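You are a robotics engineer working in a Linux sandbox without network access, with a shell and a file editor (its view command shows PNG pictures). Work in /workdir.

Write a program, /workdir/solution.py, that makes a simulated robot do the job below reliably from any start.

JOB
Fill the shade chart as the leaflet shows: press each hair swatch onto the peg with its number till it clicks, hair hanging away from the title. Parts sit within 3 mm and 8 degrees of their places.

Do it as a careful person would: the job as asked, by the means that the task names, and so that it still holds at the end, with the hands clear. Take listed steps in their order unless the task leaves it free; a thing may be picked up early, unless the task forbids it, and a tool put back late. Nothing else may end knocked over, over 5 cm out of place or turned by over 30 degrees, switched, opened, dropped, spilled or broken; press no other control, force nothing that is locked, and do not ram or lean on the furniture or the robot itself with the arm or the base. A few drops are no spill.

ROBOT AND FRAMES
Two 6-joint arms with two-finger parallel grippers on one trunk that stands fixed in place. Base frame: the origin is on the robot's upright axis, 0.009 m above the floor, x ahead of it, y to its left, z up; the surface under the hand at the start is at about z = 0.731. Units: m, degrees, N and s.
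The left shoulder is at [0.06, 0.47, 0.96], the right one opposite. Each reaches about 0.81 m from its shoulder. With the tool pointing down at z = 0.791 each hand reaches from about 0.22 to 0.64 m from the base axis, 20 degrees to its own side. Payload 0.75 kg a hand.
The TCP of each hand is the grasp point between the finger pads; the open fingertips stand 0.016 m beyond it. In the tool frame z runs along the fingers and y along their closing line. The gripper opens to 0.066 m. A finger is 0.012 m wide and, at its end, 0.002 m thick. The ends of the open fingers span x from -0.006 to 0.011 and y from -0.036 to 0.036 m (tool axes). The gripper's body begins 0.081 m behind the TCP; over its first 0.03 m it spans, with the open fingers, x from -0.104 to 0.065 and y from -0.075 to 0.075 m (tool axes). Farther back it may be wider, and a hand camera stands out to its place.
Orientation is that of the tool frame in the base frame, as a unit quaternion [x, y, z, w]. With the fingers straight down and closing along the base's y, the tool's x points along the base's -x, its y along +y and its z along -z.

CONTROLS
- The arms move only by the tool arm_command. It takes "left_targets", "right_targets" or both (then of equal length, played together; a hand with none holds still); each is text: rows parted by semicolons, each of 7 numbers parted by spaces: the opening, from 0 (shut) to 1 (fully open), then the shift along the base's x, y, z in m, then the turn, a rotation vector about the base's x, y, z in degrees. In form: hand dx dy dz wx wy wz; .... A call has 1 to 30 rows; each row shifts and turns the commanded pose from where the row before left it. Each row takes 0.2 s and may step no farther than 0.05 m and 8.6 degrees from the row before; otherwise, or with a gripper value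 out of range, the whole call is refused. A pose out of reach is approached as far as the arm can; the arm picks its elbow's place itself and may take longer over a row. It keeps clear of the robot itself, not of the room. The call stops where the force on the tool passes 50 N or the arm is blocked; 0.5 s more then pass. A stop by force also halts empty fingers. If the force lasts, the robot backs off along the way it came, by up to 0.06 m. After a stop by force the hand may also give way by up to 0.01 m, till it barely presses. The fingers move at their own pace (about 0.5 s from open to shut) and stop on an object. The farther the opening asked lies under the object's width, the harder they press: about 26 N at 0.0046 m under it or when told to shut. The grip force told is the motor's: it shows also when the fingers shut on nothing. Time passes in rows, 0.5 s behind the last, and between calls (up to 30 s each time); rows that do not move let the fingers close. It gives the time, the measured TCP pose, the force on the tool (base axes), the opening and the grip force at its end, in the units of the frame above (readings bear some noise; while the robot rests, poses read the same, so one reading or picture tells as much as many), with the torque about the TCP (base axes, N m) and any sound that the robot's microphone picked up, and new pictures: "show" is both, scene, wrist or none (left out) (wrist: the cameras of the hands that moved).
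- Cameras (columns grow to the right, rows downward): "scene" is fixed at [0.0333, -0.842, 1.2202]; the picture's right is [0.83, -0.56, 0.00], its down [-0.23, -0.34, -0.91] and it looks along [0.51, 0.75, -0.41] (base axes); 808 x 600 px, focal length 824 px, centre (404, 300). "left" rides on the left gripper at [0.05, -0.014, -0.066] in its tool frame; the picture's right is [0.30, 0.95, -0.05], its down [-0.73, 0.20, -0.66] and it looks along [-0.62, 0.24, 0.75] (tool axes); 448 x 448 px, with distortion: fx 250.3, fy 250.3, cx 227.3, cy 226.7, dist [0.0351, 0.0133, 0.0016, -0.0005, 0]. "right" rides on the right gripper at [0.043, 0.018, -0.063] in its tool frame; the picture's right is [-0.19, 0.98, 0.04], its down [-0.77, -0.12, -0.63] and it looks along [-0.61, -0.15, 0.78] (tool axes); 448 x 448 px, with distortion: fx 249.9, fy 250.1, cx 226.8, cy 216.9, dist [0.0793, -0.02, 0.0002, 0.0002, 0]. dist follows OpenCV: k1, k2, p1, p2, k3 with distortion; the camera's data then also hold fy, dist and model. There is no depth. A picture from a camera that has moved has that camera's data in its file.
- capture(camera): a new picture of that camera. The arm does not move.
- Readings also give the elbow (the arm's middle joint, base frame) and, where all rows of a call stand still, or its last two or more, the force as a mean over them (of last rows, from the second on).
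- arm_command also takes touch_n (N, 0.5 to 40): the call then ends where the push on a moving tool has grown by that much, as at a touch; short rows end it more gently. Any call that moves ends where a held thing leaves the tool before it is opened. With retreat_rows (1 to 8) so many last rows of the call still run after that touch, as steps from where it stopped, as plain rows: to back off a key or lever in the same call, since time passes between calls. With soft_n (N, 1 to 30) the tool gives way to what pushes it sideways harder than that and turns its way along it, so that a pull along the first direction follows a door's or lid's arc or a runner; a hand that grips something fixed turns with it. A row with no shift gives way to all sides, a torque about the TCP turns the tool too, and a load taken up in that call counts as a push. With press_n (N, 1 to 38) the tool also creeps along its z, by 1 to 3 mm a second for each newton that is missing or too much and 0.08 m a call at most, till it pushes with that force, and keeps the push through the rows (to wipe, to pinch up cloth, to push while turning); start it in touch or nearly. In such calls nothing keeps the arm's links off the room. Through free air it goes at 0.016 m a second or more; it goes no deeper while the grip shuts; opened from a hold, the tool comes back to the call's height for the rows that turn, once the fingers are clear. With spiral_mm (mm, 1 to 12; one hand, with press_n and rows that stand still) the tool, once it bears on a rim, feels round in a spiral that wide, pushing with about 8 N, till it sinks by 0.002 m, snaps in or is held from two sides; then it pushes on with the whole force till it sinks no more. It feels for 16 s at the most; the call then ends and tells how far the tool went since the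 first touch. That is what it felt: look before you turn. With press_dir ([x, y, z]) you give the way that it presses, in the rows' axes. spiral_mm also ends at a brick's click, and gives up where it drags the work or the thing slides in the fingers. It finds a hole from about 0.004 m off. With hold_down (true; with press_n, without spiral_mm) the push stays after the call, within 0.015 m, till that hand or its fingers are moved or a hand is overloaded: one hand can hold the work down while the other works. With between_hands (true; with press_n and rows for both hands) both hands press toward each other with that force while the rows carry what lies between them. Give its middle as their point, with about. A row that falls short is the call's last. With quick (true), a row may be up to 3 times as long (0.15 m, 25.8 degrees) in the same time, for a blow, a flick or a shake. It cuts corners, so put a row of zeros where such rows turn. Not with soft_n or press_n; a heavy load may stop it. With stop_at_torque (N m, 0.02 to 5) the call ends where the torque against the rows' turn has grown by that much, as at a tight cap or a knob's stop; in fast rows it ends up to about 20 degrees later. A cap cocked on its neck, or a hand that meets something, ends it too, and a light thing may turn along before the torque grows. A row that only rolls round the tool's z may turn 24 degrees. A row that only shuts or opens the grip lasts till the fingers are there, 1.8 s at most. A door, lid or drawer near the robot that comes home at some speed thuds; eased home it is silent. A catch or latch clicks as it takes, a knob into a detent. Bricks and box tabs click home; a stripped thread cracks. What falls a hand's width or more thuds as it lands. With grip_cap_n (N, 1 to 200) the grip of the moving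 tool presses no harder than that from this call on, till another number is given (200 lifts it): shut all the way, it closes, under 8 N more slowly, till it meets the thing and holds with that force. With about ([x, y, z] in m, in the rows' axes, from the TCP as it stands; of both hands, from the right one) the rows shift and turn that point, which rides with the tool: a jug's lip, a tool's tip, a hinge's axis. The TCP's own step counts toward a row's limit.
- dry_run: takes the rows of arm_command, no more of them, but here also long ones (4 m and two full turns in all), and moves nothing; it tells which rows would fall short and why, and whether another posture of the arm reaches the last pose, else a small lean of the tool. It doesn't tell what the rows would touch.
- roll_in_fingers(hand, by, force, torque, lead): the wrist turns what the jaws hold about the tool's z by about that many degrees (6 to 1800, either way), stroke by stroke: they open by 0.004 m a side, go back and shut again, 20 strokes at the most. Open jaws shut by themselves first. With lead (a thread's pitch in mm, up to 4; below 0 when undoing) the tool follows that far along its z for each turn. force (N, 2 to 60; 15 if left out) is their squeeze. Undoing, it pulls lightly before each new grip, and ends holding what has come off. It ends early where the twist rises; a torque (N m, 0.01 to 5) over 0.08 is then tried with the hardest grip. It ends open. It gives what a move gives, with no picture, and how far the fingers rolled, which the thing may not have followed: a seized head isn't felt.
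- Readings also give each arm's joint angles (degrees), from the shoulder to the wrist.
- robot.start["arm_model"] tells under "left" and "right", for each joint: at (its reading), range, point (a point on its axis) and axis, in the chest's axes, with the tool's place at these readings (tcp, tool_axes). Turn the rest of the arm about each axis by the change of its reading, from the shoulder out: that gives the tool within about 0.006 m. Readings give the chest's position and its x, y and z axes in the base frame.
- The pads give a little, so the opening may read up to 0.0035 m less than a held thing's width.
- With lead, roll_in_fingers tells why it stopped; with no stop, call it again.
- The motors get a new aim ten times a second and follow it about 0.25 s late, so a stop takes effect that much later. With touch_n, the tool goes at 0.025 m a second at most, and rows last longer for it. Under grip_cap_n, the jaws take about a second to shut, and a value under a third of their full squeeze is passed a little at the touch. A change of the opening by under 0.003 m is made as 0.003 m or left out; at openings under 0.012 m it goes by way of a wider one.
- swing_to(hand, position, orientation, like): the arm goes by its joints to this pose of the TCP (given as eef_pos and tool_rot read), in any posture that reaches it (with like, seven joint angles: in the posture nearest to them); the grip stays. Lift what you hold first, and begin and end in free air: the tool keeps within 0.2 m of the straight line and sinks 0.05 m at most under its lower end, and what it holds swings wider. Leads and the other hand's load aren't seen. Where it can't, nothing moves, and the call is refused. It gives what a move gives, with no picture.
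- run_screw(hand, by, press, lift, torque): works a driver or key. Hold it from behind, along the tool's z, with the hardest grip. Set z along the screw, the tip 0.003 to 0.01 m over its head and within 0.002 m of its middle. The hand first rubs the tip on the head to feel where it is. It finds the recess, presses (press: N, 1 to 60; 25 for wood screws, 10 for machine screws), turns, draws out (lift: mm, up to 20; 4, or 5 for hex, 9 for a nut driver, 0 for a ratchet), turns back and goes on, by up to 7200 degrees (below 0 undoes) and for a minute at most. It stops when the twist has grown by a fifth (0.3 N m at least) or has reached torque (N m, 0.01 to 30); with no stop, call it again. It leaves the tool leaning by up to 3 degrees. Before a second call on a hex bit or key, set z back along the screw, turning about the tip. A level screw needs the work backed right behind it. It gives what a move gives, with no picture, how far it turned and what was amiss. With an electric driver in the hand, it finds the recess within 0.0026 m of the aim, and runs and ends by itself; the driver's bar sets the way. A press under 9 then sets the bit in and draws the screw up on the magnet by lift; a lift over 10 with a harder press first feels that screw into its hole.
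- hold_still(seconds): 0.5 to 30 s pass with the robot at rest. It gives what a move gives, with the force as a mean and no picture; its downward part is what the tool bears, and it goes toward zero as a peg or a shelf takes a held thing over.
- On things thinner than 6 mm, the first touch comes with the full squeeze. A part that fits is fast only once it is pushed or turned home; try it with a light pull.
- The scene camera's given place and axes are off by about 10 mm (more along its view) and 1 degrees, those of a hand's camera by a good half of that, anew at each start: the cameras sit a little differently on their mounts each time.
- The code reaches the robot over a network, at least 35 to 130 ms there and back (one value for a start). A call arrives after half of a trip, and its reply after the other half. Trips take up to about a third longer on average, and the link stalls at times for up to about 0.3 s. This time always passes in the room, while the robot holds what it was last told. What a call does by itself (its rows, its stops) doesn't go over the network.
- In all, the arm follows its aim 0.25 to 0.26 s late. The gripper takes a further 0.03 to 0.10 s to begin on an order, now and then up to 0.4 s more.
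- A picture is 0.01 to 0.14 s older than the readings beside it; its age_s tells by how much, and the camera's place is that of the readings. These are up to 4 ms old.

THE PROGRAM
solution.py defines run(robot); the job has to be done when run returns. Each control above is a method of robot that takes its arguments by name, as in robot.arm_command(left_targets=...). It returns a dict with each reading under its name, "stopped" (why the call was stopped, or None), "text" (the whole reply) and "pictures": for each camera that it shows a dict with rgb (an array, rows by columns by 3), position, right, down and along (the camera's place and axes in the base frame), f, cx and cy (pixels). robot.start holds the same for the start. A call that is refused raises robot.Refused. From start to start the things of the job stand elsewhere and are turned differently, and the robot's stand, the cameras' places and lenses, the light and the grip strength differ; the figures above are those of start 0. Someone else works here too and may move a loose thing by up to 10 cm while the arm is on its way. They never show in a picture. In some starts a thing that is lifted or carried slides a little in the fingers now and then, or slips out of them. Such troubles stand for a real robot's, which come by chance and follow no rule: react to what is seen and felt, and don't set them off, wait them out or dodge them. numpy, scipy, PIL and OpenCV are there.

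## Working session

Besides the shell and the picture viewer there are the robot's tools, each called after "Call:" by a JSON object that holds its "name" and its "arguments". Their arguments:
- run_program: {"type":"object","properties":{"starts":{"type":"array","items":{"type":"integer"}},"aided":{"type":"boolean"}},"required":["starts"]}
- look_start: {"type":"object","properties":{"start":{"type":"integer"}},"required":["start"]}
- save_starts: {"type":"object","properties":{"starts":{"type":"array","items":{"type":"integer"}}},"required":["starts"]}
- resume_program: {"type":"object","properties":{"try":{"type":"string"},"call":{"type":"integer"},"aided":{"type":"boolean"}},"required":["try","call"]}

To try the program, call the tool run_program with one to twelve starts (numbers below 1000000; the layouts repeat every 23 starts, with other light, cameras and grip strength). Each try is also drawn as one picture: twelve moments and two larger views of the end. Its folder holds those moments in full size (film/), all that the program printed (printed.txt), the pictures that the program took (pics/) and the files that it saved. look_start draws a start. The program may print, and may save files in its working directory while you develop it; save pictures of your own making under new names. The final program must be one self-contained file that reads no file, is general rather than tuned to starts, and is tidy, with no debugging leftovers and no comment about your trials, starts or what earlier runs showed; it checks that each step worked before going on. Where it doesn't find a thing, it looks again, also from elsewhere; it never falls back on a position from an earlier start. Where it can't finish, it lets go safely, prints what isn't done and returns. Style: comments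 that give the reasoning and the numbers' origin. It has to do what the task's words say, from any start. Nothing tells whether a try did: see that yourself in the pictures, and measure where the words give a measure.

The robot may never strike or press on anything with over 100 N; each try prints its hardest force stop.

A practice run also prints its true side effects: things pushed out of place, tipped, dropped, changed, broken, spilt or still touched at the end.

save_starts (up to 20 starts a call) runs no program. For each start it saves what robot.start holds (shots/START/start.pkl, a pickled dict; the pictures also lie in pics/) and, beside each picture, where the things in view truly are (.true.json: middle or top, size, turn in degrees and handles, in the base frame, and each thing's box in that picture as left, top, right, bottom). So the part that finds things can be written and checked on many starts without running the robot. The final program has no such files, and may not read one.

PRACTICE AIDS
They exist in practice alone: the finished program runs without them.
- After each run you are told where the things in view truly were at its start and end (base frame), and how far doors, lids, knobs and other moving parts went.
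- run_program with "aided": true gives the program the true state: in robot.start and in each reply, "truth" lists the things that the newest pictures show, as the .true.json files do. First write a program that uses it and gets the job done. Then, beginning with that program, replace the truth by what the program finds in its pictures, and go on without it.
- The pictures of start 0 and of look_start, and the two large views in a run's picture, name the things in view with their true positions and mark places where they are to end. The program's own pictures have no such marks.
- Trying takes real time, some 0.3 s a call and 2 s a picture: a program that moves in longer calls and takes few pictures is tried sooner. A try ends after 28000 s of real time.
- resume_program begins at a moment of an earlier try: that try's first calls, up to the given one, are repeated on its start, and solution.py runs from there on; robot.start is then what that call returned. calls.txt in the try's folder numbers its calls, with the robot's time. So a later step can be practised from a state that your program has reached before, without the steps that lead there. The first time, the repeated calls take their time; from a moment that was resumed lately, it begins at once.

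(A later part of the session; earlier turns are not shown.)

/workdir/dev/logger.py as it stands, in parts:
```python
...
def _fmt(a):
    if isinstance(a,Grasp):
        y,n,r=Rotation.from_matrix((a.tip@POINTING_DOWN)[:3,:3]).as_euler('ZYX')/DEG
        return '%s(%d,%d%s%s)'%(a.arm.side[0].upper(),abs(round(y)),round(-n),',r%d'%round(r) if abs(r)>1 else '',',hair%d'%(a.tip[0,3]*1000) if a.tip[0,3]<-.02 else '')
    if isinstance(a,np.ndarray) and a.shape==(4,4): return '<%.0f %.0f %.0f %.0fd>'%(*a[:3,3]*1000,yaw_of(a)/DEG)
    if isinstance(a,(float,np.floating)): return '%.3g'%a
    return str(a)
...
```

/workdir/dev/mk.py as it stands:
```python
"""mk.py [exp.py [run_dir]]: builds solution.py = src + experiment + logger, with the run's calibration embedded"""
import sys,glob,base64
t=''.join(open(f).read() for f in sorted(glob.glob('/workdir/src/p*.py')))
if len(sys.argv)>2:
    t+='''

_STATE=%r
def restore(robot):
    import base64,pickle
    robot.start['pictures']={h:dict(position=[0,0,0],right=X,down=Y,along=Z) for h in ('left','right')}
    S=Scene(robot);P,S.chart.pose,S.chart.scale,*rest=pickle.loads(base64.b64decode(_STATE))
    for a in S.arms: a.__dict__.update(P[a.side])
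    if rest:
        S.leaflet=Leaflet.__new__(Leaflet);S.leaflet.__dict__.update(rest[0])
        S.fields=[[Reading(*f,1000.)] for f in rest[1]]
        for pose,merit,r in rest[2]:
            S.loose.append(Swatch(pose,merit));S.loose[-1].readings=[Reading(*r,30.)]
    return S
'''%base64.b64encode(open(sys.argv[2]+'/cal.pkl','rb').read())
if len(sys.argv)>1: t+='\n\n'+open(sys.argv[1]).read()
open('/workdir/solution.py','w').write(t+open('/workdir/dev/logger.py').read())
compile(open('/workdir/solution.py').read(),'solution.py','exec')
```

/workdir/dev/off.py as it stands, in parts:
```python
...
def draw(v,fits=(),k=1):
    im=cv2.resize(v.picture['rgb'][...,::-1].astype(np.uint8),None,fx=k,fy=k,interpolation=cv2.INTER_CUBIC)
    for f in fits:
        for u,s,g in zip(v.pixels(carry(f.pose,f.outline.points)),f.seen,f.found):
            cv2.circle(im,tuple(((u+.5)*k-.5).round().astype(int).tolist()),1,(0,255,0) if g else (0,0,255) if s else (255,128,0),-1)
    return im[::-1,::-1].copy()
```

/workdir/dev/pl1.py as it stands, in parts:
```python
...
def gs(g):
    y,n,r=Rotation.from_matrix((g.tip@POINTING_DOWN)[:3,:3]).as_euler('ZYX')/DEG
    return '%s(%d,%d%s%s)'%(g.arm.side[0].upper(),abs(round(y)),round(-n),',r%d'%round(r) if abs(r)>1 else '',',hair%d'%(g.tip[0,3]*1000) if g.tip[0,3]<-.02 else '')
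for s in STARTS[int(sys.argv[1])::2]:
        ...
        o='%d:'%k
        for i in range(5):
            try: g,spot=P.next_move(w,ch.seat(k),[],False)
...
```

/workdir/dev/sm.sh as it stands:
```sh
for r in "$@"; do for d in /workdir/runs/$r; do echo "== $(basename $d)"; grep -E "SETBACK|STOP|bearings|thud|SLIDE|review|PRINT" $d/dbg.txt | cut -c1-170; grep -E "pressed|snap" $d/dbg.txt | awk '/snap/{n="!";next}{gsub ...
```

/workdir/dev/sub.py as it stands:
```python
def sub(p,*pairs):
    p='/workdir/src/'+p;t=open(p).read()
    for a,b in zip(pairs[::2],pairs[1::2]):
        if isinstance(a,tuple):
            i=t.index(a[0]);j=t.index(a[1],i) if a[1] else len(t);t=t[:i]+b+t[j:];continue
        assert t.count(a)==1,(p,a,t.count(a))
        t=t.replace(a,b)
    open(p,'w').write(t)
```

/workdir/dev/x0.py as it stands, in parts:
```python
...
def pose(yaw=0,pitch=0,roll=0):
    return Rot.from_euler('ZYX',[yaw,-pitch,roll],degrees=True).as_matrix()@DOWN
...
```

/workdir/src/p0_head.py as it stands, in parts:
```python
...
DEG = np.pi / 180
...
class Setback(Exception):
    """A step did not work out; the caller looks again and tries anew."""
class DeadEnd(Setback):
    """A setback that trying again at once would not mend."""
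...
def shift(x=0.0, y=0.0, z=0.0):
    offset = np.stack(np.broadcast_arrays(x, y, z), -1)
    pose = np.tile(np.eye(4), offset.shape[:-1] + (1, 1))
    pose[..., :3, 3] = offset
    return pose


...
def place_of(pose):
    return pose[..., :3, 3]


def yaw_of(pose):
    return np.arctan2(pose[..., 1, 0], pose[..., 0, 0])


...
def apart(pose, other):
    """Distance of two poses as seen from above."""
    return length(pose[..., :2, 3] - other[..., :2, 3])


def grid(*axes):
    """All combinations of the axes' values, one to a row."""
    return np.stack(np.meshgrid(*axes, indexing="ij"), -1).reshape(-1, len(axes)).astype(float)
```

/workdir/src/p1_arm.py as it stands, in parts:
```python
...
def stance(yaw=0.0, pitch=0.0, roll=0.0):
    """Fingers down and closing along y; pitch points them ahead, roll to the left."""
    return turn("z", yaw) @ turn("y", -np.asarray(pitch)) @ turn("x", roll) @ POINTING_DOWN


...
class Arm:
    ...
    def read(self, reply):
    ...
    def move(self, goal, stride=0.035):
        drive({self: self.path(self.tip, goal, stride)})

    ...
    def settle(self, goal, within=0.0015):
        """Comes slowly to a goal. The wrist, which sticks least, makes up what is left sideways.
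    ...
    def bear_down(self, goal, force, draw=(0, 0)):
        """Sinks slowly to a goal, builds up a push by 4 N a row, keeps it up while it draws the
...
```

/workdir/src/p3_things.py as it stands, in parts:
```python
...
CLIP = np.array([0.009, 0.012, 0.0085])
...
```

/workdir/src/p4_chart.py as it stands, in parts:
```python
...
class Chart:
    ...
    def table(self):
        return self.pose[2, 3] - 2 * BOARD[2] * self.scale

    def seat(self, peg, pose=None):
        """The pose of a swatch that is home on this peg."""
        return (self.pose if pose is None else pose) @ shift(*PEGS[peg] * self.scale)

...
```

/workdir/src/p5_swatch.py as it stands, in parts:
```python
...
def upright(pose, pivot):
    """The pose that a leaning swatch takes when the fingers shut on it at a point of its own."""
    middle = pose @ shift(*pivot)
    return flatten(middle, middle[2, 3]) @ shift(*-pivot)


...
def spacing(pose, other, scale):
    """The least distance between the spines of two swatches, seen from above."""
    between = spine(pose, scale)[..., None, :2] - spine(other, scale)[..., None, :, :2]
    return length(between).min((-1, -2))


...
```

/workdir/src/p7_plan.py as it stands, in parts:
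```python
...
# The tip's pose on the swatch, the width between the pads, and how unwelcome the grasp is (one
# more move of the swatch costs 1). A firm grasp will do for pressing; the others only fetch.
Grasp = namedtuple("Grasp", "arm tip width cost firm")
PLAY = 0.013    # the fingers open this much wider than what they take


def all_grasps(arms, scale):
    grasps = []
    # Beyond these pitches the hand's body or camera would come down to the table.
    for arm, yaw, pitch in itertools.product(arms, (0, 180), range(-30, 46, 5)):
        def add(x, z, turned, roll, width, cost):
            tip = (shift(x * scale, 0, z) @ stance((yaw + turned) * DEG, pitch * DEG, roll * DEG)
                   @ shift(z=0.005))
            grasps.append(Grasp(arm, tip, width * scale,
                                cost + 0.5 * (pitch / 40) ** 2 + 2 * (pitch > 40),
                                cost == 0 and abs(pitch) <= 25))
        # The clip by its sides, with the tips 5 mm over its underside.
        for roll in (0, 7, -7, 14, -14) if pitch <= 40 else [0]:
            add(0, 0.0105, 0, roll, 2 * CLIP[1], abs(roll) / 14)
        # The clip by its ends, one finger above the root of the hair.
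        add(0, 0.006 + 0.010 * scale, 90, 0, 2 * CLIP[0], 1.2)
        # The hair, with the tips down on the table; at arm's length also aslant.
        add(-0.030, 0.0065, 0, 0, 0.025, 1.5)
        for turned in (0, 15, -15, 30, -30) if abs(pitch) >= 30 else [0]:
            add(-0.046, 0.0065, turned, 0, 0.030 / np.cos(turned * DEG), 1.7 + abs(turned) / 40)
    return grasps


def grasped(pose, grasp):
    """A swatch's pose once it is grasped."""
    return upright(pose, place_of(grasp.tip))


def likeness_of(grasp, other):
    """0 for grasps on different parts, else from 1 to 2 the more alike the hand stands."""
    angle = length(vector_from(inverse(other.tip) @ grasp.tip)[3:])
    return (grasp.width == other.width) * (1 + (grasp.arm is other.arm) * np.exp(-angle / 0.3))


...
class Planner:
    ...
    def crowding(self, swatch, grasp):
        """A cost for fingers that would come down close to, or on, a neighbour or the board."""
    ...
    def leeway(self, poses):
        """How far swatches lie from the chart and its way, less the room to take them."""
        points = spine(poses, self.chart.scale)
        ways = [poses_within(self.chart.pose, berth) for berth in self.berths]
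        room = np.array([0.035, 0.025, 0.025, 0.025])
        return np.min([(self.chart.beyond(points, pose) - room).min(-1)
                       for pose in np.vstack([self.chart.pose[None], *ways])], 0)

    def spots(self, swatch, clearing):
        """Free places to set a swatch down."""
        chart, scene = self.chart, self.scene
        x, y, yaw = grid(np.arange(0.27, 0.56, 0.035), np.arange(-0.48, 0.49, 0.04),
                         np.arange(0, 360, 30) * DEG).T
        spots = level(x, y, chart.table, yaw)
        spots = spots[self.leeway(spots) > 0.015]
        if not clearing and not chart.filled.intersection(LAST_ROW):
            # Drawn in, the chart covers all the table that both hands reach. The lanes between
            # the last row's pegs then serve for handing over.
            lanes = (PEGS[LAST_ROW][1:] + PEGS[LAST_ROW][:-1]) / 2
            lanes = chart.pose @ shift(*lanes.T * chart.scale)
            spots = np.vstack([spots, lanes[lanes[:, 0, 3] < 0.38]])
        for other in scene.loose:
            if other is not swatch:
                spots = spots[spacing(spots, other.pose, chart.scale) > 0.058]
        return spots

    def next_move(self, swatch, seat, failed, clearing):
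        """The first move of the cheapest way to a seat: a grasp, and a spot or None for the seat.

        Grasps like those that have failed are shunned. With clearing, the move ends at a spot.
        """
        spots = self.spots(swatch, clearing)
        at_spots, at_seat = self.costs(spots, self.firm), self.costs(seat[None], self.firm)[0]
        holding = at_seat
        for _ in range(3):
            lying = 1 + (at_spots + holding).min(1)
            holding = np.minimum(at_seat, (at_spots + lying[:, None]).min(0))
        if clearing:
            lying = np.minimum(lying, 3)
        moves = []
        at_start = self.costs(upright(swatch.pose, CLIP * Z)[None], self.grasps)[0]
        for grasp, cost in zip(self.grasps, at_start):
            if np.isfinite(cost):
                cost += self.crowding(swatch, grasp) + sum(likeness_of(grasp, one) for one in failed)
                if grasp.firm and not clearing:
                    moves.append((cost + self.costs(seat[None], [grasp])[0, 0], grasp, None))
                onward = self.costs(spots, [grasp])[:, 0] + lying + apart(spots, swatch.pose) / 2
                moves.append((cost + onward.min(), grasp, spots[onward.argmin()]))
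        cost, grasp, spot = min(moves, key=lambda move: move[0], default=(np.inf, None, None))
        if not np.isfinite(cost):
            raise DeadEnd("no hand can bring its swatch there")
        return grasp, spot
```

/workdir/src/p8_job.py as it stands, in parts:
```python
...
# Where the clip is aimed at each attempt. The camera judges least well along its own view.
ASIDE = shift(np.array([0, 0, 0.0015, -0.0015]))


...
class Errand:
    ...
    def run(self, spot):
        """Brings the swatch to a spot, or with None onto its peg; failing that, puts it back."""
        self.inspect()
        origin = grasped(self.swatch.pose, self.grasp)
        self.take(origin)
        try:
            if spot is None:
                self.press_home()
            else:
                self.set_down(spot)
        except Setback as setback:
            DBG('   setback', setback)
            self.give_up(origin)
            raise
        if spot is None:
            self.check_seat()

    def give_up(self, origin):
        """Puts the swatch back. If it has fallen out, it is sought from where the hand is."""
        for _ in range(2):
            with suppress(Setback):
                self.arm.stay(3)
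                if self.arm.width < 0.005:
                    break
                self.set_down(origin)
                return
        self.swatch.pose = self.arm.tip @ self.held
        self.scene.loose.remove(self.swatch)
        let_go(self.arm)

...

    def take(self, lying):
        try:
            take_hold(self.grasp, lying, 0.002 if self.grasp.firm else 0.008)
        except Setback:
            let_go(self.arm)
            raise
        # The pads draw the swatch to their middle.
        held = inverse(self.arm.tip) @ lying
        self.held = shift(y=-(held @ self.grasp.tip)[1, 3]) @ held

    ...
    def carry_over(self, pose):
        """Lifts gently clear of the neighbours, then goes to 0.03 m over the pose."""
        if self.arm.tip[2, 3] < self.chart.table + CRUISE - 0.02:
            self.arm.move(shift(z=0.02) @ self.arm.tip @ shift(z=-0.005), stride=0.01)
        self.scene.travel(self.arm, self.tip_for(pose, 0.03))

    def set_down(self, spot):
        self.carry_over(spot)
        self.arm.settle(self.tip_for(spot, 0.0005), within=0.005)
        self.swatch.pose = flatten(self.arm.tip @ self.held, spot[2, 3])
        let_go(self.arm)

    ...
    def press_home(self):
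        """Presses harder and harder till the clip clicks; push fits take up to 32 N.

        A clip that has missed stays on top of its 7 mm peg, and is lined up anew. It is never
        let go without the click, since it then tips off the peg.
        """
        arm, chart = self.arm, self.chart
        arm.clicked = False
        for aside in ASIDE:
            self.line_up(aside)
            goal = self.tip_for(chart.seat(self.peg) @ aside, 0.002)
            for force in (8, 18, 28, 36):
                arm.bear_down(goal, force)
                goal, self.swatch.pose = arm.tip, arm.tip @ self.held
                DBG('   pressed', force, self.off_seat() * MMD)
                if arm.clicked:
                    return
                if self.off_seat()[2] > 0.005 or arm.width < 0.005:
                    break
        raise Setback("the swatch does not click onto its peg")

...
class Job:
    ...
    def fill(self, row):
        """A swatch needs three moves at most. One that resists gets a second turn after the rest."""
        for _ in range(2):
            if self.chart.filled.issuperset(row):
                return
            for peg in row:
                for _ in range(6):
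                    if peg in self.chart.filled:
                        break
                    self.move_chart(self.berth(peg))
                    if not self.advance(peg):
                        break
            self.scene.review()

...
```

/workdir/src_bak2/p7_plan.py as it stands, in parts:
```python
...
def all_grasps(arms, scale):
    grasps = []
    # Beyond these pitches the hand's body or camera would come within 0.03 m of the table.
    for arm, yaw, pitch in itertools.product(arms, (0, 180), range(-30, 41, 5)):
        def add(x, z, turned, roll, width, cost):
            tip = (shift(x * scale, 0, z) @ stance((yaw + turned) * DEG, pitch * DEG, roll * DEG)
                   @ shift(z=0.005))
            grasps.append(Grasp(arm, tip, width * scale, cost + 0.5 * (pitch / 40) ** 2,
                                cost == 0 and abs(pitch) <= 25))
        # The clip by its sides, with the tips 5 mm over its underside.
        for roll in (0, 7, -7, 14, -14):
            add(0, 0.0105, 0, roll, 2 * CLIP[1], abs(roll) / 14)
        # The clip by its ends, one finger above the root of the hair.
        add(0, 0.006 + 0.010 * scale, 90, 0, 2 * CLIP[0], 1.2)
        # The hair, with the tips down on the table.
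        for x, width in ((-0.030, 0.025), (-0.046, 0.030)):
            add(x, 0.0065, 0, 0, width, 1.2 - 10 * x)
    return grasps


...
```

```bash
cd /workdir && python3 - <<'E'
exec(open('dev/sub.py').read())
sub('p7_plan.py',
'''# more move of the swatch costs 1). A firm grasp will do for pressing; the others only fetch.
''','''# more move of the swatch costs 1). A firm grasp will do for pressing; the others only fetch.
# With a width of 0 the shut fingers only bear on the swatch, to draw it over the table.
''',
'''PLAY = 0.013    # the fingers open this much wider than what they take
''','''PLAY = 0.013        # the fingers open this much wider than what they take
EASY_REACH = 0.62   # up to here from its shoulder a hand takes a clip whichever way it lies
''',
'range(-30, 46, 5)','range(-30, 41, 5)',
'''            grasps.append(Grasp(arm, tip, width * scale,
                                cost + 0.5 * (pitch / 40) ** 2 + 2 * (pitch > 40),
''','''            grasps.append(Grasp(arm, tip, width * scale, cost + 0.5 * (pitch / 40) ** 2,
''',
'(0, 7, -7, 14, -14) if pitch <= 40 else [0]:','(0, 7, -7, 14, -14):',
('        # The hair, with the tips down','    return grasps'),
'''        # The hair, with the tips down on the table. Toward its thin end they would ride up on it.
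        add(-0.025, 0.006, 0, 0, 0.0235, 1.5)
''',
('    def next_move(',None),
'''    def drawing_in(self, swatch, arm):
        """A touch on the hair, and a free spot nearer to the shoulder to draw the swatch to."""
        scale, hair = self.chart.scale, shift(-0.038 * self.chart.scale, 0, 0.011)
        out = place_of(swatch.pose @ hair) - arm.shoulder
        bearing = np.arctan2(out[1], out[0])
        touches = [Grasp(arm, hair @ stance(bearing - yaw_of(swatch.pose), pitch * DEG), 0,
                         pitch / 45, False) for pitch in range(10, 46, 5)]
        way, aside = grid([0.02, 0.035, 0.05, 0.065], np.arange(-60, 61, 15) * DEG).T
        spots = shift(-way * np.cos(bearing + aside), -way * np.sin(bearing + aside)) @ swatch.pose
        gaps = [spacing(spots, other.pose, scale) - NEIGHBOURLY
                for other in self.scene.loose if other is not swatch]
        gain = way * np.cos(aside) + 2 * np.min([*gaps, self.leeway(spots), 0 * way], 0)
        at_start, at_spot = self.costs(np.array([swatch.pose, spots[gain.argmax()]]), touches)
        costs = at_start + np.minimum(at_spot, 2)
        return costs.min(), touches[costs.argmin()], spots[gain.argmax()]

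    def next_move(self, swatch, seat, failed, clearing):
        """The first move of the cheapest way to a seat: a grasp, and a spot or None for the seat.

        Grasps like those that have failed are shunned. With clearing, the move ends at a spot.
        """
        spots = self.spots(swatch, clearing)
        at_spots, at_seat = self.costs(spots, self.firm), self.costs(seat[None], self.firm)[0]
        holding = at_seat
        for _ in range(3):
            lying = 1 + (at_spots + holding).min(1)
            holding = np.minimum(at_seat, (at_spots + lying[:, None]).min(0))
        if clearing:
            lying = np.minimum(lying, 3)
        moves, easiest = [], np.inf
        at_start = self.costs(upright(swatch.pose, CLIP * Z)[None], self.grasps)[0]
        for grasp, cost in zip(self.grasps, at_start):
            if np.isfinite(cost):
                cost += self.crowding(swatch, grasp) + sum(likeness_of(grasp, one) for one in failed)
                easiest = min(easiest, cost)
                if grasp.firm and not clearing:
                    moves.append((cost + self.costs(seat[None], [grasp])[0, 0], grasp, None))
                onward = self.costs(spots, [grasp])[:, 0] + lying + apart(spots, swatch.pose) / 2
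                moves.append((cost + onward.min(), grasp, spots[onward.argmin()]))
        # A far swatch whose clip can't well be taken by its sides is drawn nearer first.
        arm = self.scene.arms[int(swatch.pose[1, 3] < 0)]
        if (apart(swatch.pose, shift(*arm.shoulder)) > EASY_REACH
                and easiest > 0.7 + sum(not one.width for one in failed)):
            drawing = self.drawing_in(swatch, arm)
            moves = [drawing] if np.isfinite(drawing[0]) else moves
        cost, grasp, spot = min(moves, key=lambda move: move[0], default=(np.inf, None, None))
        if not np.isfinite(cost):
            raise DeadEnd("no hand can bring its swatch there")
        return grasp, spot


''',
'spacing(spots, other.pose, chart.scale) > 0.058','spacing(spots, other.pose, chart.scale) > NEIGHBOURLY',
'''EASY_REACH = 0.62 ''','''NEIGHBOURLY = 0.058 # two swatches' spines this far apart leave room for a finger on each
EASY_REACH = 0.62 ''')
sub('p8_job.py',
'''        origin = grasped(self.swatch.pose, self.grasp)
        self.take(origin)
''','''        origin = grasped(self.swatch.pose, self.grasp)
        if not self.grasp.width:
            self.draw(origin, spot)
            return
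        self.take(origin)
''',
'''    def take(self, lying):
''','''    def draw(self, lying, spot):
        """The fingertips grip the hair better than the table does, so it follows them."""
        arm, touch = self.arm, lying @ self.grasp.tip
        way = (place_of(spot) - place_of(lying))[:2]
        arm.opening = 0
        arm.settle(shift(z=0.006) @ touch, within=0.003)
        arm.bear_down(touch, 8, way)
        self.swatch.pose = shift(*way) @ self.swatch.pose
        arm.move(shift(z=0.03) @ arm.tip, stride=0.01)

    def take(self, lying):
''',
'''        self.carry_over(spot)
        self.arm.settle(''','''        self.carry_over(spot)
        if self.arm.width < EMPTY:
            raise Setback("the swatch has slipped from the fingers")
        self.arm.settle(''',
'if self.arm.width < 0.005:','if self.arm.width < EMPTY:',
'or arm.width < 0.005:','or arm.width < EMPTY:',
'''ASIDE = shift(np.array([0, 0, 0.0015, -0.0015]))
''','''ASIDE = shift(*np.array([[0, 0, 1.5, -1.5, 0, 0], [0, 0, 0, 0, 1.2, -1.2]]) / 1000)
EMPTY = 0.004       # fingers that have shut further than this hold nothing, not even the hair
''',
'for force in (8, 18, 28, 36):','for force in (8, 18, 28, 36, 40):',
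'''A swatch needs three moves at most.''','''A swatch needs five moves at most.''',
'for _ in range(6):','for _ in range(8):')
E
sed -i "s/',hair%d'%(g.tip\[0,3\]\*1000)/(',hair%d' if g.width else ',DRAW%d')%(g.tip[0,3]*1000)/; s/for i in range(5)/for i in range(6)/" dev/pl1.py
sed -i "s/',hair%d'%(a.tip\[0,3\]\*1000)/(',hair%d' if a.width else ',DRAW%d')%(a.tip[0,3]*1000)/" dev/logger.py
(python3 dev/pl1.py 0 > /tmp/a0 2>&1 & python3 dev/pl1.py 1 > /tmp/a1 2>&1; wait; cat /tmp/a0 /tmp/a1)
```

```text
1 15 12s 0:L(0,0) 1:R(0,-5)^L(0,0) 2:L(0,20) 3:R(0,5) 4:R(0,-5)^L(0,0) 5:L(180,0) 6:R(180,25)>R(180,-5) 7:R(180,0) 8:L(0,0) 9:L(180,10) 10:L(0,5) 11:R(0,25)
3 17 15s clear1:R(180,0) clear5:R(0,0) 0:R(0,0)^L(0,0) 1:R(180,-25) 2:L(180,-25) 3:R(0,0) 4:L(0,20) 5:R(0,5) 6:L(0,15) 7:L(180,15)^R(0,0) 8:R(0,20)>L(0,0) 9:L(0,10) 10:L(0,20) 11:R(0,0)
5 17 16s clear0:L(180,-5) clear6:L(0,0) 0:L(0,0) 1:L(0,20) 2:R(180,-15) 3:R(0,5) 4:L(180,25) 5:L(0,0) 6:L(0,0) 7:R(0,10) 8:R(0,20)>L(0,0) 9:R(0,0)>L(0,5) 10:R(180,-15) 11:L(0,-5)>R(0,5)
7 17 14s clear0:R(0,5) 0:R(0,0)^L(0,0) 1:L(180,-5) 2:R(180,-10) 3:L(0,0)^R(0,0) 4:L(0,20) 5:R(0,0)^L(0,0) 6:L(180,0) 7:R(180,0) 8:L(0,0) 9:L(0,0) 10:R(180,-10) 11:R(0,-15,r-7)>R(0,0)
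9 17 16s 0:L(180,0) 1:L(180,5) 2:R(0,20) 3:L(0,0)^R(0,5) 4:R(0,-5)^L(0,0) 5:L(0,0) 6:R(180,-5) 7:R(0,15) 8:R(0,0)>L(0,0) 9:L(0,0) 10:R(180,15)>R(180,-15) 11:L(0,15)>R(0,0)
11 23 18s clear3:L(0,5) clear9:L(180,-5) 0:R(180,15)^L(0,0) 1:R(30,35,DRAW-38)>R(0,30)^L(0,0) 2:R(34,25,DRAW-38)>R(180,-25) 3:L(0,0)^R(0,10) 4:R(0,-5)^L(0,0) 5:R(0,0)^L(0,0) 6:L(180,0) 7:L(180,-10) 8:R(0,5)>L(0,0) 9:L(180,-5) 10:L(180,0) 11:L(0,-5)>R(0,5)
2 21 17s clear1:L(0,25) clear5:L(180,-5) 0:R(0,-5)^L(0,0) 1:L(0,5) 2:R(180,-15) 3:L(180,20)^R(0,0) 4:R(0,-5)^L(0,0) 5:L(0,0) 6:L(180,-5) 7:R(40,20,DRAW-40)>R(0,15) 8:R(0,15)>L(0,0) 9:R(180,-10)>L(0,5) 10:L(180,-10) 11:L(180,0)>R(0,5)
4 18 15s 0:R(0,-5)^L(0,0) 1:R(0,-5)^L(0,5) 2:L(180,-25) 3:R(0,0) 4:R(0,0)^L(0,0) 5:R(180,-10) 6:L(180,-10) 7:L(0,0)^R(0,0) 8:L(0,15,r-7)>L(0,0) 9:L(34,30,DRAW-35)>L(180,-25) 10:L(0,20) 11:R(0,0)
6 16 13s 0:R(0,0)^L(0,0) 1:L(0,5) 2:R(0,15) 3:R(0,0) 4:R(0,5)^L(0,0) 5:L(0,20) 6:L(0,5) 7:R(78,30,DRAW-39)>R(0,10,r14)>R(0,0) 8:L(0,0) 9:L(0,5) 10:L(0,25) 11:R(0,20)
8 16 15s clear3:R(0,-5) 0:L(0,0) 1:L(180,20)>L(180,-10) 2:R(0,5) 3:R(0,0) 4:L(0,25) 5:R(0,5) 6:L(180,-10) 7:R(180,0) 8:R(180,0)>L(0,5) 9:L(0,10) 10:R(180,0) 11:L(180,0)>R(0,5)
10 16 14s 0:L(0,35)>L(0,0) 1:L(0,5) 2:L(180,-20) 3:R(0,0) 4:R(0,-5)^L(0,0) 5:R(0,25) 6:L(180,10) 7:R(0,10) 8:R(180,-20)>L(0,5) 9:L(0,0) 10:R(0,10) 11:L(0,0)>R(0,0)
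23 20 17s clear9:R(0,-5) 0:R(23,30,DRAW-36)>R(0,30)^L(0,5) 1:R(0,15) 2:L(0,-20)^R(0,0) 3:L(180,15)^R(0,0) 4:L(180,15) 5:R(0,0) 6:L(0,10)^R(0,0) 7:L(0,0)^R(0,0) 8:R(0,25) 9:R(0,5) 10:R(0,0) 11:L(180,-5)>R(0,5)
```

```bash
cd /workdir && python3 dev/mk.py
```

```text
(no output)
```

Call:
{"name": "run_program", "arguments": {"starts": [34,27,1,3,5,7], "aided": true}}

```text
start 34: the program ran to its end; ended at 5342 s after 2802 calls; force stops 0; side effects: none; picture: runs/019_start34/film.png
truly, at the start (base frame, m): hair swatch middle [0.55, -0.148, 0.745], turned 113.0 degrees; hair swatch middle [0.735, -0.23, 0.745], turned -100.0 degrees; hair swatch middle [0.657, -0.146, 0.745], turned -95.0 degrees; hair swatch middle [0.508, 0.255, 0.745], turned -77.0 degrees; hair swatch middle [0.382, -0.231, 0.745], turned 115.0 degrees; hair swatch middle [0.465, -0.204, 0.745], turned -101.0 degrees; hair swatch middle [0.498, 0.416, 0.745], turned 77.0 degrees; hair swatch middle [0.629, 0.397, 0.745], turned 125.0 degrees; hair swatch middle [0.545, -0.259, 0.745], turned -53.0 degrees; hair swatch middle [0.32, 0.175, 0.745], turned 123.0 degrees; hair swatch middle [0.6, 0.295, 0.745], turned 71.0 degrees; hair swatch middle [0.34, 0.337, 0.745], turned -73.0 degrees; shade chart middle [0.539, 0.059, 0.749], turned -84.0 degrees
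truly, at the end (base frame, m): hair swatch middle [0.571, 0.189, 0.762], turned -83.0 degrees; hair swatch middle [0.722, -0.235, 0.745], turned -103.0 degrees; hair swatch middle [0.648, -0.152, 0.745], turned -97.0 degrees; hair swatch middle [0.593, -0.037, 0.762], turned -84.0 degrees; hair swatch middle [0.493, 0.182, 0.762], turned -84.0 degrees; hair swatch middle [0.469, 0.347, 0.745], turned -60.0 degrees; hair swatch middle [0.507, 0.031, 0.762], turned -84.0 degrees; hair swatch middle [0.515, -0.044, 0.762], turned -84.0 degrees; hair swatch middle [0.414, 0.174, 0.762], turned -84.0 degrees; hair swatch middle [0.422, 0.099, 0.762], turned -84.0 degrees; hair swatch middle [0.429, 0.023, 0.762], turned -84.0 degrees; hair swatch middle [0.436, -0.052, 0.762], turned -85.0 degrees
Not done: row 1, peg 2 from the left: no hand can bring its swatch there
Not done: row 1, peg 3 from the left: no hand can bring its swatch there
Not done: row 2, peg 2 from the left: the fingers hold the clip too near its edge to press it
9 of 12 swatches have clicked onto their pegs.

start 27: the program ran to its end; ended at 973 s after 491 calls; force stops 0; side effects: none; picture: runs/019_start27/film.png
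truly, at the start (base frame, m): hair swatch middle [0.592, -0.237, 0.74], turned 65.0 degrees; hair swatch middle [0.6, -0.323, 0.74], turned 68.0 degrees; hair swatch middle [0.433, 0.226, 0.74], turned 94.0 degrees; hair swatch middle [0.324, -0.204, 0.74], turned -107.0 degrees; hair swatch middle [0.403, -0.335, 0.74], turned -61.0 degrees; hair swatch middle [0.512, -0.253, 0.74], turned 113.0 degrees; hair swatch middle [0.404, 0.279, 0.74], turned 73.0 degrees; hair swatch middle [0.519, 0.313, 0.74], turned -73.0 degrees; hair swatch middle [0.647, 0.266, 0.74], turned -47.0 degrees; hair swatch middle [0.694, 0.184, 0.74], turned -81.0 degrees; hair swatch middle [0.561, 0.233, 0.74], turned -108.0 degrees; hair swatch middle [0.412, -0.253, 0.74], turned 69.0 degrees; shade chart middle [0.509, -0.01, 0.743], turned -92.0 degrees
truly, at the end (base frame, m): hair swatch middle [0.553, 0.103, 0.755], turned -91.0 degrees; hair swatch middle [0.552, 0.034, 0.755], turned -91.0 degrees; hair swatch middle [0.55, -0.035, 0.755], turned -91.0 degrees; hair swatch middle [0.549, -0.103, 0.755], turned -92.0 degrees; hair swatch middle [0.482, 0.104, 0.755], turned -91.0 degrees; hair swatch middle [0.48, 0.035, 0.755], turned -91.0 degrees; hair swatch middle [0.479, -0.033, 0.755], turned -91.0 degrees; hair swatch middle [0.478, -0.102, 0.755], turned -91.0 degrees; hair swatch middle [0.41, 0.105, 0.755], turned -90.0 degrees; hair swatch middle [0.409, 0.037, 0.755], turned -91.0 degrees; hair swatch middle [0.407, -0.032, 0.755], turned -91.0 degrees; hair swatch middle [0.406, -0.101, 0.755], turned -92.0 degrees
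12 of 12 swatches have clicked onto their pegs.

start 1: the program ran to its end; ended at 908 s after 498 calls; force stops 0; side effects: none; picture: runs/019_start1/film.png
truly, at the start (base frame, m): hair swatch middle [0.507, 0.39, 0.748], turned -61.0 degrees; hair swatch middle [0.547, -0.194, 0.748], turned 97.0 degrees; hair swatch middle [0.654, 0.352, 0.748], turned -93.0 degrees; hair swatch middle [0.436, -0.226, 0.748], turned -125.0 degrees; hair swatch middle [0.536, -0.304, 0.748], turned 78.0 degrees; hair swatch middle [0.403, 0.29, 0.748], turned 108.0 degrees; hair swatch middle [0.719, -0.259, 0.748], turned 103.0 degrees; hair swatch middle [0.336, -0.23, 0.748], turned 80.0 degrees; hair swatch middle [0.522, 0.265, 0.748], turned -89.0 degrees; hair swatch middle [0.626, 0.267, 0.748], turned 84.0 degrees; hair swatch middle [0.396, 0.346, 0.748], turned -67.0 degrees; hair swatch middle [0.628, -0.238, 0.748], turned -125.0 degrees; shade chart middle [0.537, 0.049, 0.751], turned -89.0 degrees; chart leaflet middle [0.806, 0.083, 0.871], turned -89.0 degrees
truly, at the end (base frame, m): hair swatch middle [0.577, 0.183, 0.765], turned -89.0 degrees; hair swatch middle [0.579, 0.104, 0.765], turned -89.0 degrees; hair swatch middle [0.58, 0.025, 0.765], turned -89.0 degrees; hair swatch middle [0.582, -0.054, 0.765], turned -89.0 degrees; hair swatch middle [0.495, 0.182, 0.765], turned -89.0 degrees; hair swatch middle [0.496, 0.103, 0.765], turned -89.0 degrees; hair swatch middle [0.498, 0.024, 0.765], turned -89.0 degrees; hair swatch middle [0.499, -0.056, 0.765], turned -89.0 degrees; hair swatch middle [0.412, 0.181, 0.765], turned -89.0 degrees; hair swatch middle [0.414, 0.101, 0.765], turned -89.0 degrees; hair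 swatch middle [0.415, 0.022, 0.765], turned -89.0 degrees; hair swatch middle [0.417, -0.057, 0.765], turned -89.0 degrees
12 of 12 swatches have clicked onto their pegs.

start 3: the program ran to its end; ended at 983 s after 497 calls; force stops 0; side effects: none; picture: runs/019_start3/film.png
truly, at the start (base frame, m): hair swatch middle [0.502, -0.308, 0.745], turned -129.0 degrees; hair swatch middle [0.491, -0.219, 0.745], turned 81.0 degrees; hair swatch middle [0.635, 0.173, 0.745], turned -107.0 degrees; hair swatch middle [0.526, -0.365, 0.745], turned -83.0 degrees; hair swatch middle [0.653, 0.301, 0.745], turned -61.0 degrees; hair swatch middle [0.406, -0.201, 0.745], turned -130.0 degrees; hair swatch middle [0.455, 0.222, 0.745], turned -84.0 degrees; hair swatch middle [0.552, 0.227, 0.745], turned 73.0 degrees; hair swatch middle [0.631, -0.301, 0.745], turned -108.0 degrees; hair swatch middle [0.566, 0.328, 0.745], turned -129.0 degrees; hair swatch middle [0.361, 0.193, 0.745], turned -49.0 degrees; hair swatch middle [0.38, -0.348, 0.745], turned -102.0 degrees; shade chart middle [0.529, -0.021, 0.748], turned -99.0 degrees
truly, at the end (base frame, m): hair swatch middle [0.586, 0.086, 0.76], turned -100.0 degrees; hair swatch middle [0.575, 0.017, 0.76], turned -99.0 degrees; hair swatch middle [0.563, -0.051, 0.76], turned -99.0 degrees; hair swatch middle [0.552, -0.118, 0.76], turned -100.0 degrees; hair swatch middle [0.515, 0.097, 0.76], turned -100.0 degrees; hair swatch middle [0.504, 0.029, 0.76], turned -100.0 degrees; hair swatch middle [0.493, -0.039, 0.76], turned -100.0 degrees; hair swatch middle [0.481, -0.107, 0.76], turned -99.0 degrees; hair swatch middle [0.444, 0.109, 0.76], turned -99.0 degrees; hair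 swatch middle [0.433, 0.041, 0.76], turned -100.0 degrees; hair swatch middle [0.422, -0.027, 0.76], turned -99.0 degrees; hair swatch middle [0.411, -0.094, 0.76], turned -101.0 degrees
12 of 12 swatches have clicked onto their pegs.

start 5: the program ran to its end; ended at 875 s after 449 calls; force stops 0; side effects: none; picture: runs/019_start5/film.png
truly, at the start (base frame, m): hair swatch middle [0.348, 0.087, 0.746], turned 103.0 degrees; hair swatch middle [0.664, 0.313, 0.746], turned -86.0 degrees; hair swatch middle [0.406, -0.184, 0.746], turned 96.0 degrees; hair swatch middle [0.511, -0.238, 0.746], turned -80.0 degrees; hair swatch middle [0.708, 0.259, 0.746], turned 101.0 degrees; hair swatch middle [0.523, 0.303, 0.746], turned -67.0 degrees; hair swatch middle [0.511, 0.218, 0.746], turned -93.0 degrees; hair swatch middle [0.603, -0.317, 0.746], turned -102.0 degrees; hair swatch middle [0.628, -0.218, 0.746], turned -93.0 degrees; hair swatch middle [0.427, -0.298, 0.746], turned -104.0 degrees; hair swatch middle [0.353, -0.245, 0.746], turned 60.0 degrees; hair swatch middle [0.303, 0.307, 0.746], turned -97.0 degrees; shade chart middle [0.537, 0.025, 0.749], turned -87.0 degrees
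truly, at the end (base frame, m): hair swatch middle [0.574, 0.144, 0.762], turned -87.0 degrees; hair swatch middle [0.577, 0.075, 0.762], turned -87.0 degrees; hair swatch middle [0.58, 0.005, 0.762], turned -88.0 degrees; hair swatch middle [0.583, -0.065, 0.762], turned -88.0 degrees; hair swatch middle [0.501, 0.141, 0.762], turned -88.0 degrees; hair swatch middle [0.504, 0.071, 0.762], turned -87.0 degrees; hair swatch middle [0.507, 0.001, 0.762], turned -87.0 degrees; hair swatch middle [0.428, 0.138, 0.762], turned -87.0 degrees; hair swatch middle [0.431, 0.068, 0.762], turned -87.0 degrees; hair swatch middle [0.434, -0.002, 0.762], turned -88.0 degrees
12 of 12 swatches have clicked onto their pegs.

start 7: the program ran to its end; ended at 905 s after 475 calls; force stops 0; side effects: none; picture: runs/019_start7/film.png
truly, at the start (base frame, m): hair swatch middle [0.526, -0.194, 0.748], turned -90.0 degrees; hair swatch middle [0.53, 0.252, 0.748], turned 87.0 degrees; hair swatch middle [0.382, -0.19, 0.748], turned 90.0 degrees; hair swatch middle [0.348, 0.253, 0.748], turned -102.0 degrees; hair swatch middle [0.634, 0.243, 0.748], turned -116.0 degrees; hair swatch middle [0.59, -0.299, 0.748], turned -125.0 degrees; hair swatch middle [0.639, 0.334, 0.748], turned 107.0 degrees; hair swatch middle [0.321, -0.243, 0.748], turned 90.0 degrees; hair swatch middle [0.541, 0.329, 0.748], turned -108.0 degrees; hair swatch middle [0.444, 0.267, 0.748], turned -72.0 degrees; hair swatch middle [0.489, -0.288, 0.748], turned 106.0 degrees; hair swatch middle [0.654, -0.219, 0.748], turned 51.0 degrees; shade chart middle [0.518, 0.017, 0.751], turned -95.0 degrees
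truly, at the end (base frame, m): hair swatch middle [0.57, 0.135, 0.765], turned -95.0 degrees; hair swatch middle [0.562, 0.06, 0.765], turned -96.0 degrees; hair swatch middle [0.554, -0.014, 0.765], turned -96.0 degrees; hair swatch middle [0.547, -0.089, 0.765], turned -96.0 degrees; hair swatch middle [0.492, 0.143, 0.765], turned -96.0 degrees; hair swatch middle [0.485, 0.069, 0.765], turned -96.0 degrees; hair swatch middle [0.477, -0.006, 0.765], turned -96.0 degrees; hair swatch middle [0.469, -0.081, 0.765], turned -96.0 degrees; hair swatch middle [0.415, 0.151, 0.765], turned -95.0 degrees; hair swatch middle [0.407, 0.077, 0.765], turned -96.0 degrees; hair swatch middle [0.399, 0.002, 0.765], turned -96.0 degrees; hair swatch middle [0.391, -0.072, 0.765], turned -97.0 degrees
12 of 12 swatches have clicked onto their pegs.
```

```bash
cd /workdir; bash dev/sm.sh '019_*'
```

```text
== 019_start1
54 76s bearings <532 48 756 1d> 1.07 12 [0, 1, 2, 3, 4, 5, 6, 7, 8, 9, 10, 11]
63 132s SLIDE L(0,10,hair-73) R(0,10,hair-73)
211 387s review [97.6 85.7 95.8 96.1]
334 609s review [98.1 85.7 95.3 96.9 92.7 87.4  0.  95.4]
343 640s SLIDE L(0,10,hair-73) R(0,10,hair-73)
357 674s STOP stopped in row 11 (left hand): the held thing left the tool; the commanded pose is now the measured one
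357 674s SETBACK slide stopped in row 11 (left hand): the held thing left the tool; the commanded pose is now the measured one
365 688s SLIDE L(0,10,hair-73) R(0,10,hair-73)
385 722s SLIDE L(0,10,hair-73) R(0,10,hair-73)
497 904s review [98.1 86.9 97.7 93.8 90.  89.3  0.  94.2 97.7 95.4  0.   0. ]
498 908s PRINT 12 of 12 swatches have clicked onto their pegs.
8:8 8:8 8:8 8:2 18:0!  8:1!  8:1!  8:1!  8:1 18:0!  8:1 18:-0!  8:1!  8:7 8:0!  8:2 18:1!  8:8 8:0!  8:0!  8:0!  
== 019_start27
54 82s bearings <508 -6 746 -2d> 0.927 12 [0, 1, 2, 3, 4, 5, 6, 7, 8, 9, 10, 11]
63 136s SLIDE L(0,10,hair-63) R(0,10,hair-63)
228 456s review [ 96.5  75.1 100.   95.8]
354 695s review [93.4 74.2 95.4 94.6 91.6  0.   0.  92.7]
363 726s SLIDE L(0,10,hair-63) R(0,10,hair-63)
490 969s review [96.1 79.2 95.6 95.  81.3  0.   0.  94.6 93.5  0.   0.  98.5]
491 973s PRINT 12 of 12 swatches have clicked onto their pegs.
8:2 18:1 28:0!  8:2 18:2 28:2 36:0!  8:3 18:4 28:3 36:1!  8:8 8:7 8:2 18:2 28:0!  8:2 18:2 28:2 36:0!  8:2 18:2 28:0!  8:2 18:2 28:1!  8:2 18:2 28:0!  8:1 18:1 28:0!  8:1 18:1 28:-0!  8:1 18:1 28:0!  8:2 18:2 28:0!  
== 019_start3
54 80s bearings <533 -19 752 -9d> 0.928 12 [0, 1, 2, 3, 4, 5, 6, 7, 8, 9, 10, 11]
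89 185s SLIDE L(0,10,hair-63) R(0,10,hair-63)
225 452s review [96.5 89.8 95.6 96.9]
345 677s review [ 96.6  88.8  92.5 100.  100.    0.    0.   98.5]
354 708s SLIDE L(0,10,hair-63) R(0,10,hair-63)
496 980s review [98.1 90.4 91.8 90.4 99.2 80.6  0.  97.7 93.9  0.  96.5 95.4]
497 983s PRINT 12 of 12 swatches have clicked onto their pegs.
8:2 18:2 28:1!  8:2 18:2 28:1!  8:3 18:3 28:1!  8:2 18:2 28:1!  8:1 18:1 28:1 36:-0!  8:3 18:2 28:1!  8:1 18:1 28:-0!  8:6 8:1 18:1 28:0!  8:1 18:1 28:1 36:0!  8:1 18:1 28:-0!  8:1 18:2 28:1 36:-0!  8:8 8:2 18:2 28:1!  
== 019_start34
54 75s bearings <532 58 754 6d> 1.02 13 [0, 1, 2, 3, 4, 5, 6, 7, 8, 9, 10, 11]
85 173s SLIDE L(0,10,hair-69) R(0,10,hair-69)
146 296s SETBACK 0 the fingers hold the clip too near its edge to press it
194 386s SETBACK 0 the fingers hold the clip too near its edge to press it
239 471s SETBACK 0 the fingers hold the clip too near its edge to press it
279 550s SETBACK 0 the fingers hold the clip too near its edge to press it
322 633s SETBACK 0 the fingers hold the clip too near its edge to press it
330 655s SETBACK 1 the swatch is not where it was
349 699s SETBACK 1 the swatch is not where it was
366 740s SETBACK 1 the swatch is not where it was
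374 760s SETBACK 1 no hand can bring its swatch there
382 780s SETBACK 2 the swatch is not where it was
390 800s SETBACK 2 no hand can bring its swatch there
431 874s review [97.6]
471 948s SETBACK 0 the fingers hold the clip too near its edge to press it
512 1029s SETBACK 0 the fingers hold the clip too near its edge to press it
558 1114s SETBACK 0 the fingers hold the clip too near its edge to press it
610 1208s SETBACK 0 the fingers hold the clip too near its edge to press it
660 1291s SETBACK 0 the fingers hold the clip too near its edge to press it
687 1347s SETBACK 1 the swatch is not where it was
703 1386s SETBACK 1 the swatch is not where it was
711 1405s SETBACK 1 no hand can bring its swatch there
713 1407s SETBACK 2 no hand can bring its swatch there
718 1416s review [93.3]
793 1564s SETBACK 5 the fingers hold the clip too near its edge to press it
867 1705s SETBACK 5 the swatch does not click onto its peg
906 1772s SETBACK 5 the fingers hold the clip too near its edge to press it
982 1916s SETBACK 5 the swatch does not click onto its peg
1020 1982s SETBACK 5 the fingers hold the clip too near its edge to press it
1046 2038s SETBACK 6 the fingers hold the clip too near its edge to press it
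1079 2102s SETBACK 6 the fingers hold the clip too near its edge to press it
1123 2185s SETBACK 6 the fingers hold the clip too near its edge to press it
1156 2247s SETBACK 6 the fingers hold the clip too near its edge to press it
1200 2329s SETBACK 6 the fingers hold the clip too near its edge to press it
1233 2391s SETBACK 6 the fingers hold the clip too near its edge to press it
1263 2451s SETBACK 7 the fingers hold the clip too near its edge to press it
1293 2510s review [98.8  0.   0. ]
1341 2591s SETBACK 5 the fingers hold the clip too near its edge to press it
1380 2659s SETBACK 5 the fingers hold the clip too near its edge to press it
1457 2804s SETBACK 5 the swatch does not click onto its peg
1495 2872s SETBACK 5 the fingers hold the clip too near its edge to press it
1577 3022s SETBACK 5 the swatch does not click onto its peg
1632 3118s SETBACK 6 the fingers hold the clip too near its edge to press it
1665 3180s SETBACK 6 the fingers hold the clip too near its edge to press it
1710 3262s SETBACK 6 the fingers hold the clip too near its edge to press it
1743 3324s SETBACK 6 the fingers hold the clip too near its edge to press it
1800 3450s SLIDE L(0,10,hair-69) R(0,10,hair-69)
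1847 3536s SETBACK 6 the fingers hold the clip too near its edge to press it
1852 3546s review [96.4 95.4  0. ]
1861 3580s SLIDE L(0,10,hair-69) R(0,10,hair-69)
1884 3627s SLIDE L(0,10,hair-69) R(0,10,hair-69)
2027 3876s review [93.8 90.8  0.  93.9 88.8 88.5  0. ]
2036 3906s SLIDE L(0,10,hair-69) R(0,10,hair-69)
2083 3992s SETBACK 1 no hand can bring its swatch there
2093 4018s SETBACK 2 the swatch is not where it was
2103 4050s SETBACK 2 no hand can bring its swatch there
2109 4065s review [94.5 94.2 94.9  0.  94.7 88.1 83.1  0. ]
2114 4073s SETBACK 1 no hand can bring its swatch there
2114 4073s SETBACK 2 no hand can bring its swatch there
2120 4088s review [96.5 96.6 97.3  0.  95.  87.3 83.2  0. ]
2147 4139s SETBACK 5 the fingers hold the clip too near its edge to press it
2180 4200s SETBACK 5 the fingers hold the clip too near its edge to press it
2227 4283s SETBACK 5 the fingers hold the clip too near its edge to press it
2282 4372s SETBACK 5 the fingers hold the clip too near its edge to press it
2327 4453s SETBACK 5 the fingers hold the clip too near its edge to press it
2361 4516s SETBACK 5 the fingers hold the clip too near its edge to press it
2394 4581s SETBACK 6 the fingers hold the clip too near its edge to press it
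2441 4664s SETBACK 6 the fingers hold the clip too near its edge to press it
2478 4730s SETBACK 6 the fingers hold the clip too near its edge to press it
2522 4812s SETBACK 6 the fingers hold the clip too near its edge to press it
2555 4875s review [97.9 96.4 93.8 97.6  0.  96.2 90.  89.2  0. ]
2598 4954s SETBACK 5 the fingers hold the clip too near its edge to press it
2632 5017s SETBACK 5 the fingers hold the clip too near its edge to press it
2676 5096s SETBACK 5 the fingers hold the clip too near its edge to press it
2709 5156s SETBACK 5 the fingers hold the clip too near its edge to press it
2764 5248s SETBACK 5 the fingers hold the clip too near its edge to press it
2769 5258s review [96.7 97.1 91.8 98.8  0.  86.5 91.9 90.5  0. ]
2778 5292s SLIDE L(0,10,hair-69) R(0,10,hair-69)
2802 5342s PRINT Not done: row 1, peg 2 from the left: no hand can bring its swatch there
2802 5342s PRINT Not done: row 1, peg 3 from the left: no hand can bring its swatch there
2802 5342s PRINT Not done: row 2, peg 2 from the left: the fingers hold the clip too near its edge to press it
2802 5342s PRINT 9 of 12 swatches have clicked onto their pegs.
8:2 18:1 28:1 36:-5 40:-5 8:1 18:1 28:-0 36:-3 40:-3 8:4 18:1 28:2 36:2 40:1 8:6 8:2 18:2 28:1 36:-3 40:-4 8:2 18:2 28:1 36:-2 40:-2 8:1 18:1 28:1 36:1 40:1 8:1 18:1 28:1 36:-4 40:-4 8:1 18:1 28:0!  8:7 8:1 18:1 28:-0 36:-4 40:-4 8:2 18:2 28:1 36:-5 40:-4 8:1 18:1 28:0 36:-3 40:-3 8:1 18:1 28:1 36:1 40:1 8:7 8:2 18:2 28:1 36:-4 40:-4 8:6 8:6 8:6 8:0 18:0 28:-0 36:-4 40:-4 8:1 18:1 28:1 36:-2!  8:2 18:2 28:1 36:-3 40:-4 8:1 18:1 28:1 36:-2 40:-2 8:1 18:1 28:1 36:1 40:1 8:7 8:1 18:1 28:1 36:1 40:1 8:1 18:1 28:1 36:1 40:1 8:7 8:1 18:2 28:1 36:-4 40:-4 8:7 8:1 18:1 28:-0 36:-3 40:-3 8:6 8:1 18:1 28:1 36:1 40:1 8:1 18:1 28:1 36:1 40:1 8:1 18:1 28:1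 36:1 40:1 8:2 18:2 28:1 36:-4 40:-4 8:0 18:0 28:-1 36:-6 40:-6 8:1 18:1 28:1 36:-5 40:-5 8:1 18:2 28:1 36:-4 40:-2 8:1 18:0 28:-1 36:-5 40:-5 8:2 18:1 28:1 36:-5 40:-5 8:1 18:1 28:0 36:-6 40:-6 8:4 18:2 28:2 36:-4 40:-3 8:1 18:1 28:-5!  8:1 18:1 28:1 36:-2 40:-3 8:7 8:6 8:2 18:2 28:1 36:-2 40:-3 8:1 18:1 28:-0 36:-4 40:-4 8:1 18:1 28:1 36:1 40:1 8:7 8:2 18:2 28:1 36:1 40:1 8:1 18:1 28:1 36:1 40:1 8:7 8:2 18:2 28:1 36:-4 40:-4 8:1 18:1 28:0 36:-3 40:-2 8:6 8:6 8:1 18:1 28:1 36:1 40:1 8:5 18:2 28:1 36:1 40:1 8:1 18:1 28:1 36:1 40:1 8:2 18:2 28:0 36:-5 40:-5 8:0 18:0 28:-0 36:-5 40:-6 8:2 18:2 28:1 36:-4 40:-5 8:1 18:1 28:0 36:-6 40:-6 8:2 18:2 28:1 36:-5 40:-4 8:8 8:2 18:2 28:0!  8:2 18:1!  8:1 18:1 28:-2!  8:1 18:1 28:-2!  8:2 18:2 28:1 36:-4!  8:2 18:2 28:0 36:-4 40:-4 8:1 18:1 28:1 36:-4 40:-5 8:2 18:2 28:2 36:-3 40:-5 8:7 8:6 8:5 8:1 18:1 28:-0 36:-4 40:-5 8:2 18:2 28:1 36:-5 40:-5 8:1 18:1 28:1 36:-3 40:-5 8:1 18:1 28:-1 36:-5 40:-5 8:2 18:2 28:1 36:-5 40:-5 8:1 18:1 28:-0 36:-4 40:-5 8:2 18:2 28:-2 36:-6 40:-5 8:1 18:1 28:-1 36:-6!  8:2 18:2 28:1 36:-2 40:-4 8:1 18:1 28:-0 36:-4 40:-4 8:2 18:2 28:1 36:-4 40:-5 8:1 18:1 28:1 36:-2 40:-4 8:7 8:2 18:2 28:1 36:-2 40:-4 
== 019_start5
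54 76s bearings <538 29 753 4d> 0.943 12 [0, 1, 2, 3, 4, 5, 6, 7, 8, 9, 10, 11]
85 181s SLIDE L(0,10,hair-64) R(0,10,hair-64)
194 382s review [93.6 84.6 94.2 95.3]
281 536s review [93.1 78.9 94.1 97.3 90.8 89.9  0.  97.7]
290 570s SLIDE L(0,10,hair-64) R(0,10,hair-64)
448 871s review [93.8 80.7 94.1 95.7 89.6 86.   0.  97.  95.4 90.1  0.  97.5]
449 875s PRINT 12 of 12 swatches have clicked onto their pegs.
8:2 18:0!  8:1 18:-0!  8:1!  8:7 8:2 18:1!  8:0 18:-1!  8:0!  8:2 18:1!  8:2 18:-0!  8:2 18:0!  8:8 8:1!  8:1!  8:1 18:-0!  
== 019_start7
54 77s bearings <518 21 757 -5d> 1.01 12 [0, 1, 2, 3, 4, 5, 6, 7, 8, 9, 10, 11]
77 161s SLIDE L(0,10,hair-69) R(0,10,hair-69)
217 426s review [97.2 97.6 97.6 98.8]
325 631s review [97.9 94.5 96.1 96.9 95.7 98.8  0.  95.8]
334 663s SLIDE L(0,10,hair-69) R(0,10,hair-69)
474 901s review [99.2 95.4 98.5 90.2 99.2 98.1  0.  94.3 95.8 94.7  0.   0. ]
475 904s PRINT 12 of 12 swatches have clicked onto their pegs.
8:2 18:2 28:0!  8:2 18:1 28:0!  8:2 18:2 28:1!  8:2 18:1!  8:1 18:1 28:1 36:-0!  8:1 18:1 28:-0!  8:1 18:1 28:-0!  8:2 18:2 28:1!  8:8 8:8 8:2 18:2 28:0!  8:2 18:2 28:1!  8:2 18:2 28:1!  8:1 18:0!  
```

```bash
cd /workdir && bash dev/seg.sh runs/019_start34 105 150 'approach'; echo; bash dev/seg.sh runs/019_start34 322 392 'approach'; cat dev/seg.sh
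```

```text
awk -v a=$2 -v b=$3 '$1>=a && $1<=b' /workdir/runs/$1/dbg.txt | grep -vE "${4:-NOTHING}" | cut -c1-${5:-190}awk: fatal: cannot open file `/workdir/runs/runs/019_start34/dbg.txt' for reading: No such file or directory
awk: fatal: cannot open file `/workdir/runs/runs/019_start34/dbg.txt' for reading: No such file or directory
```

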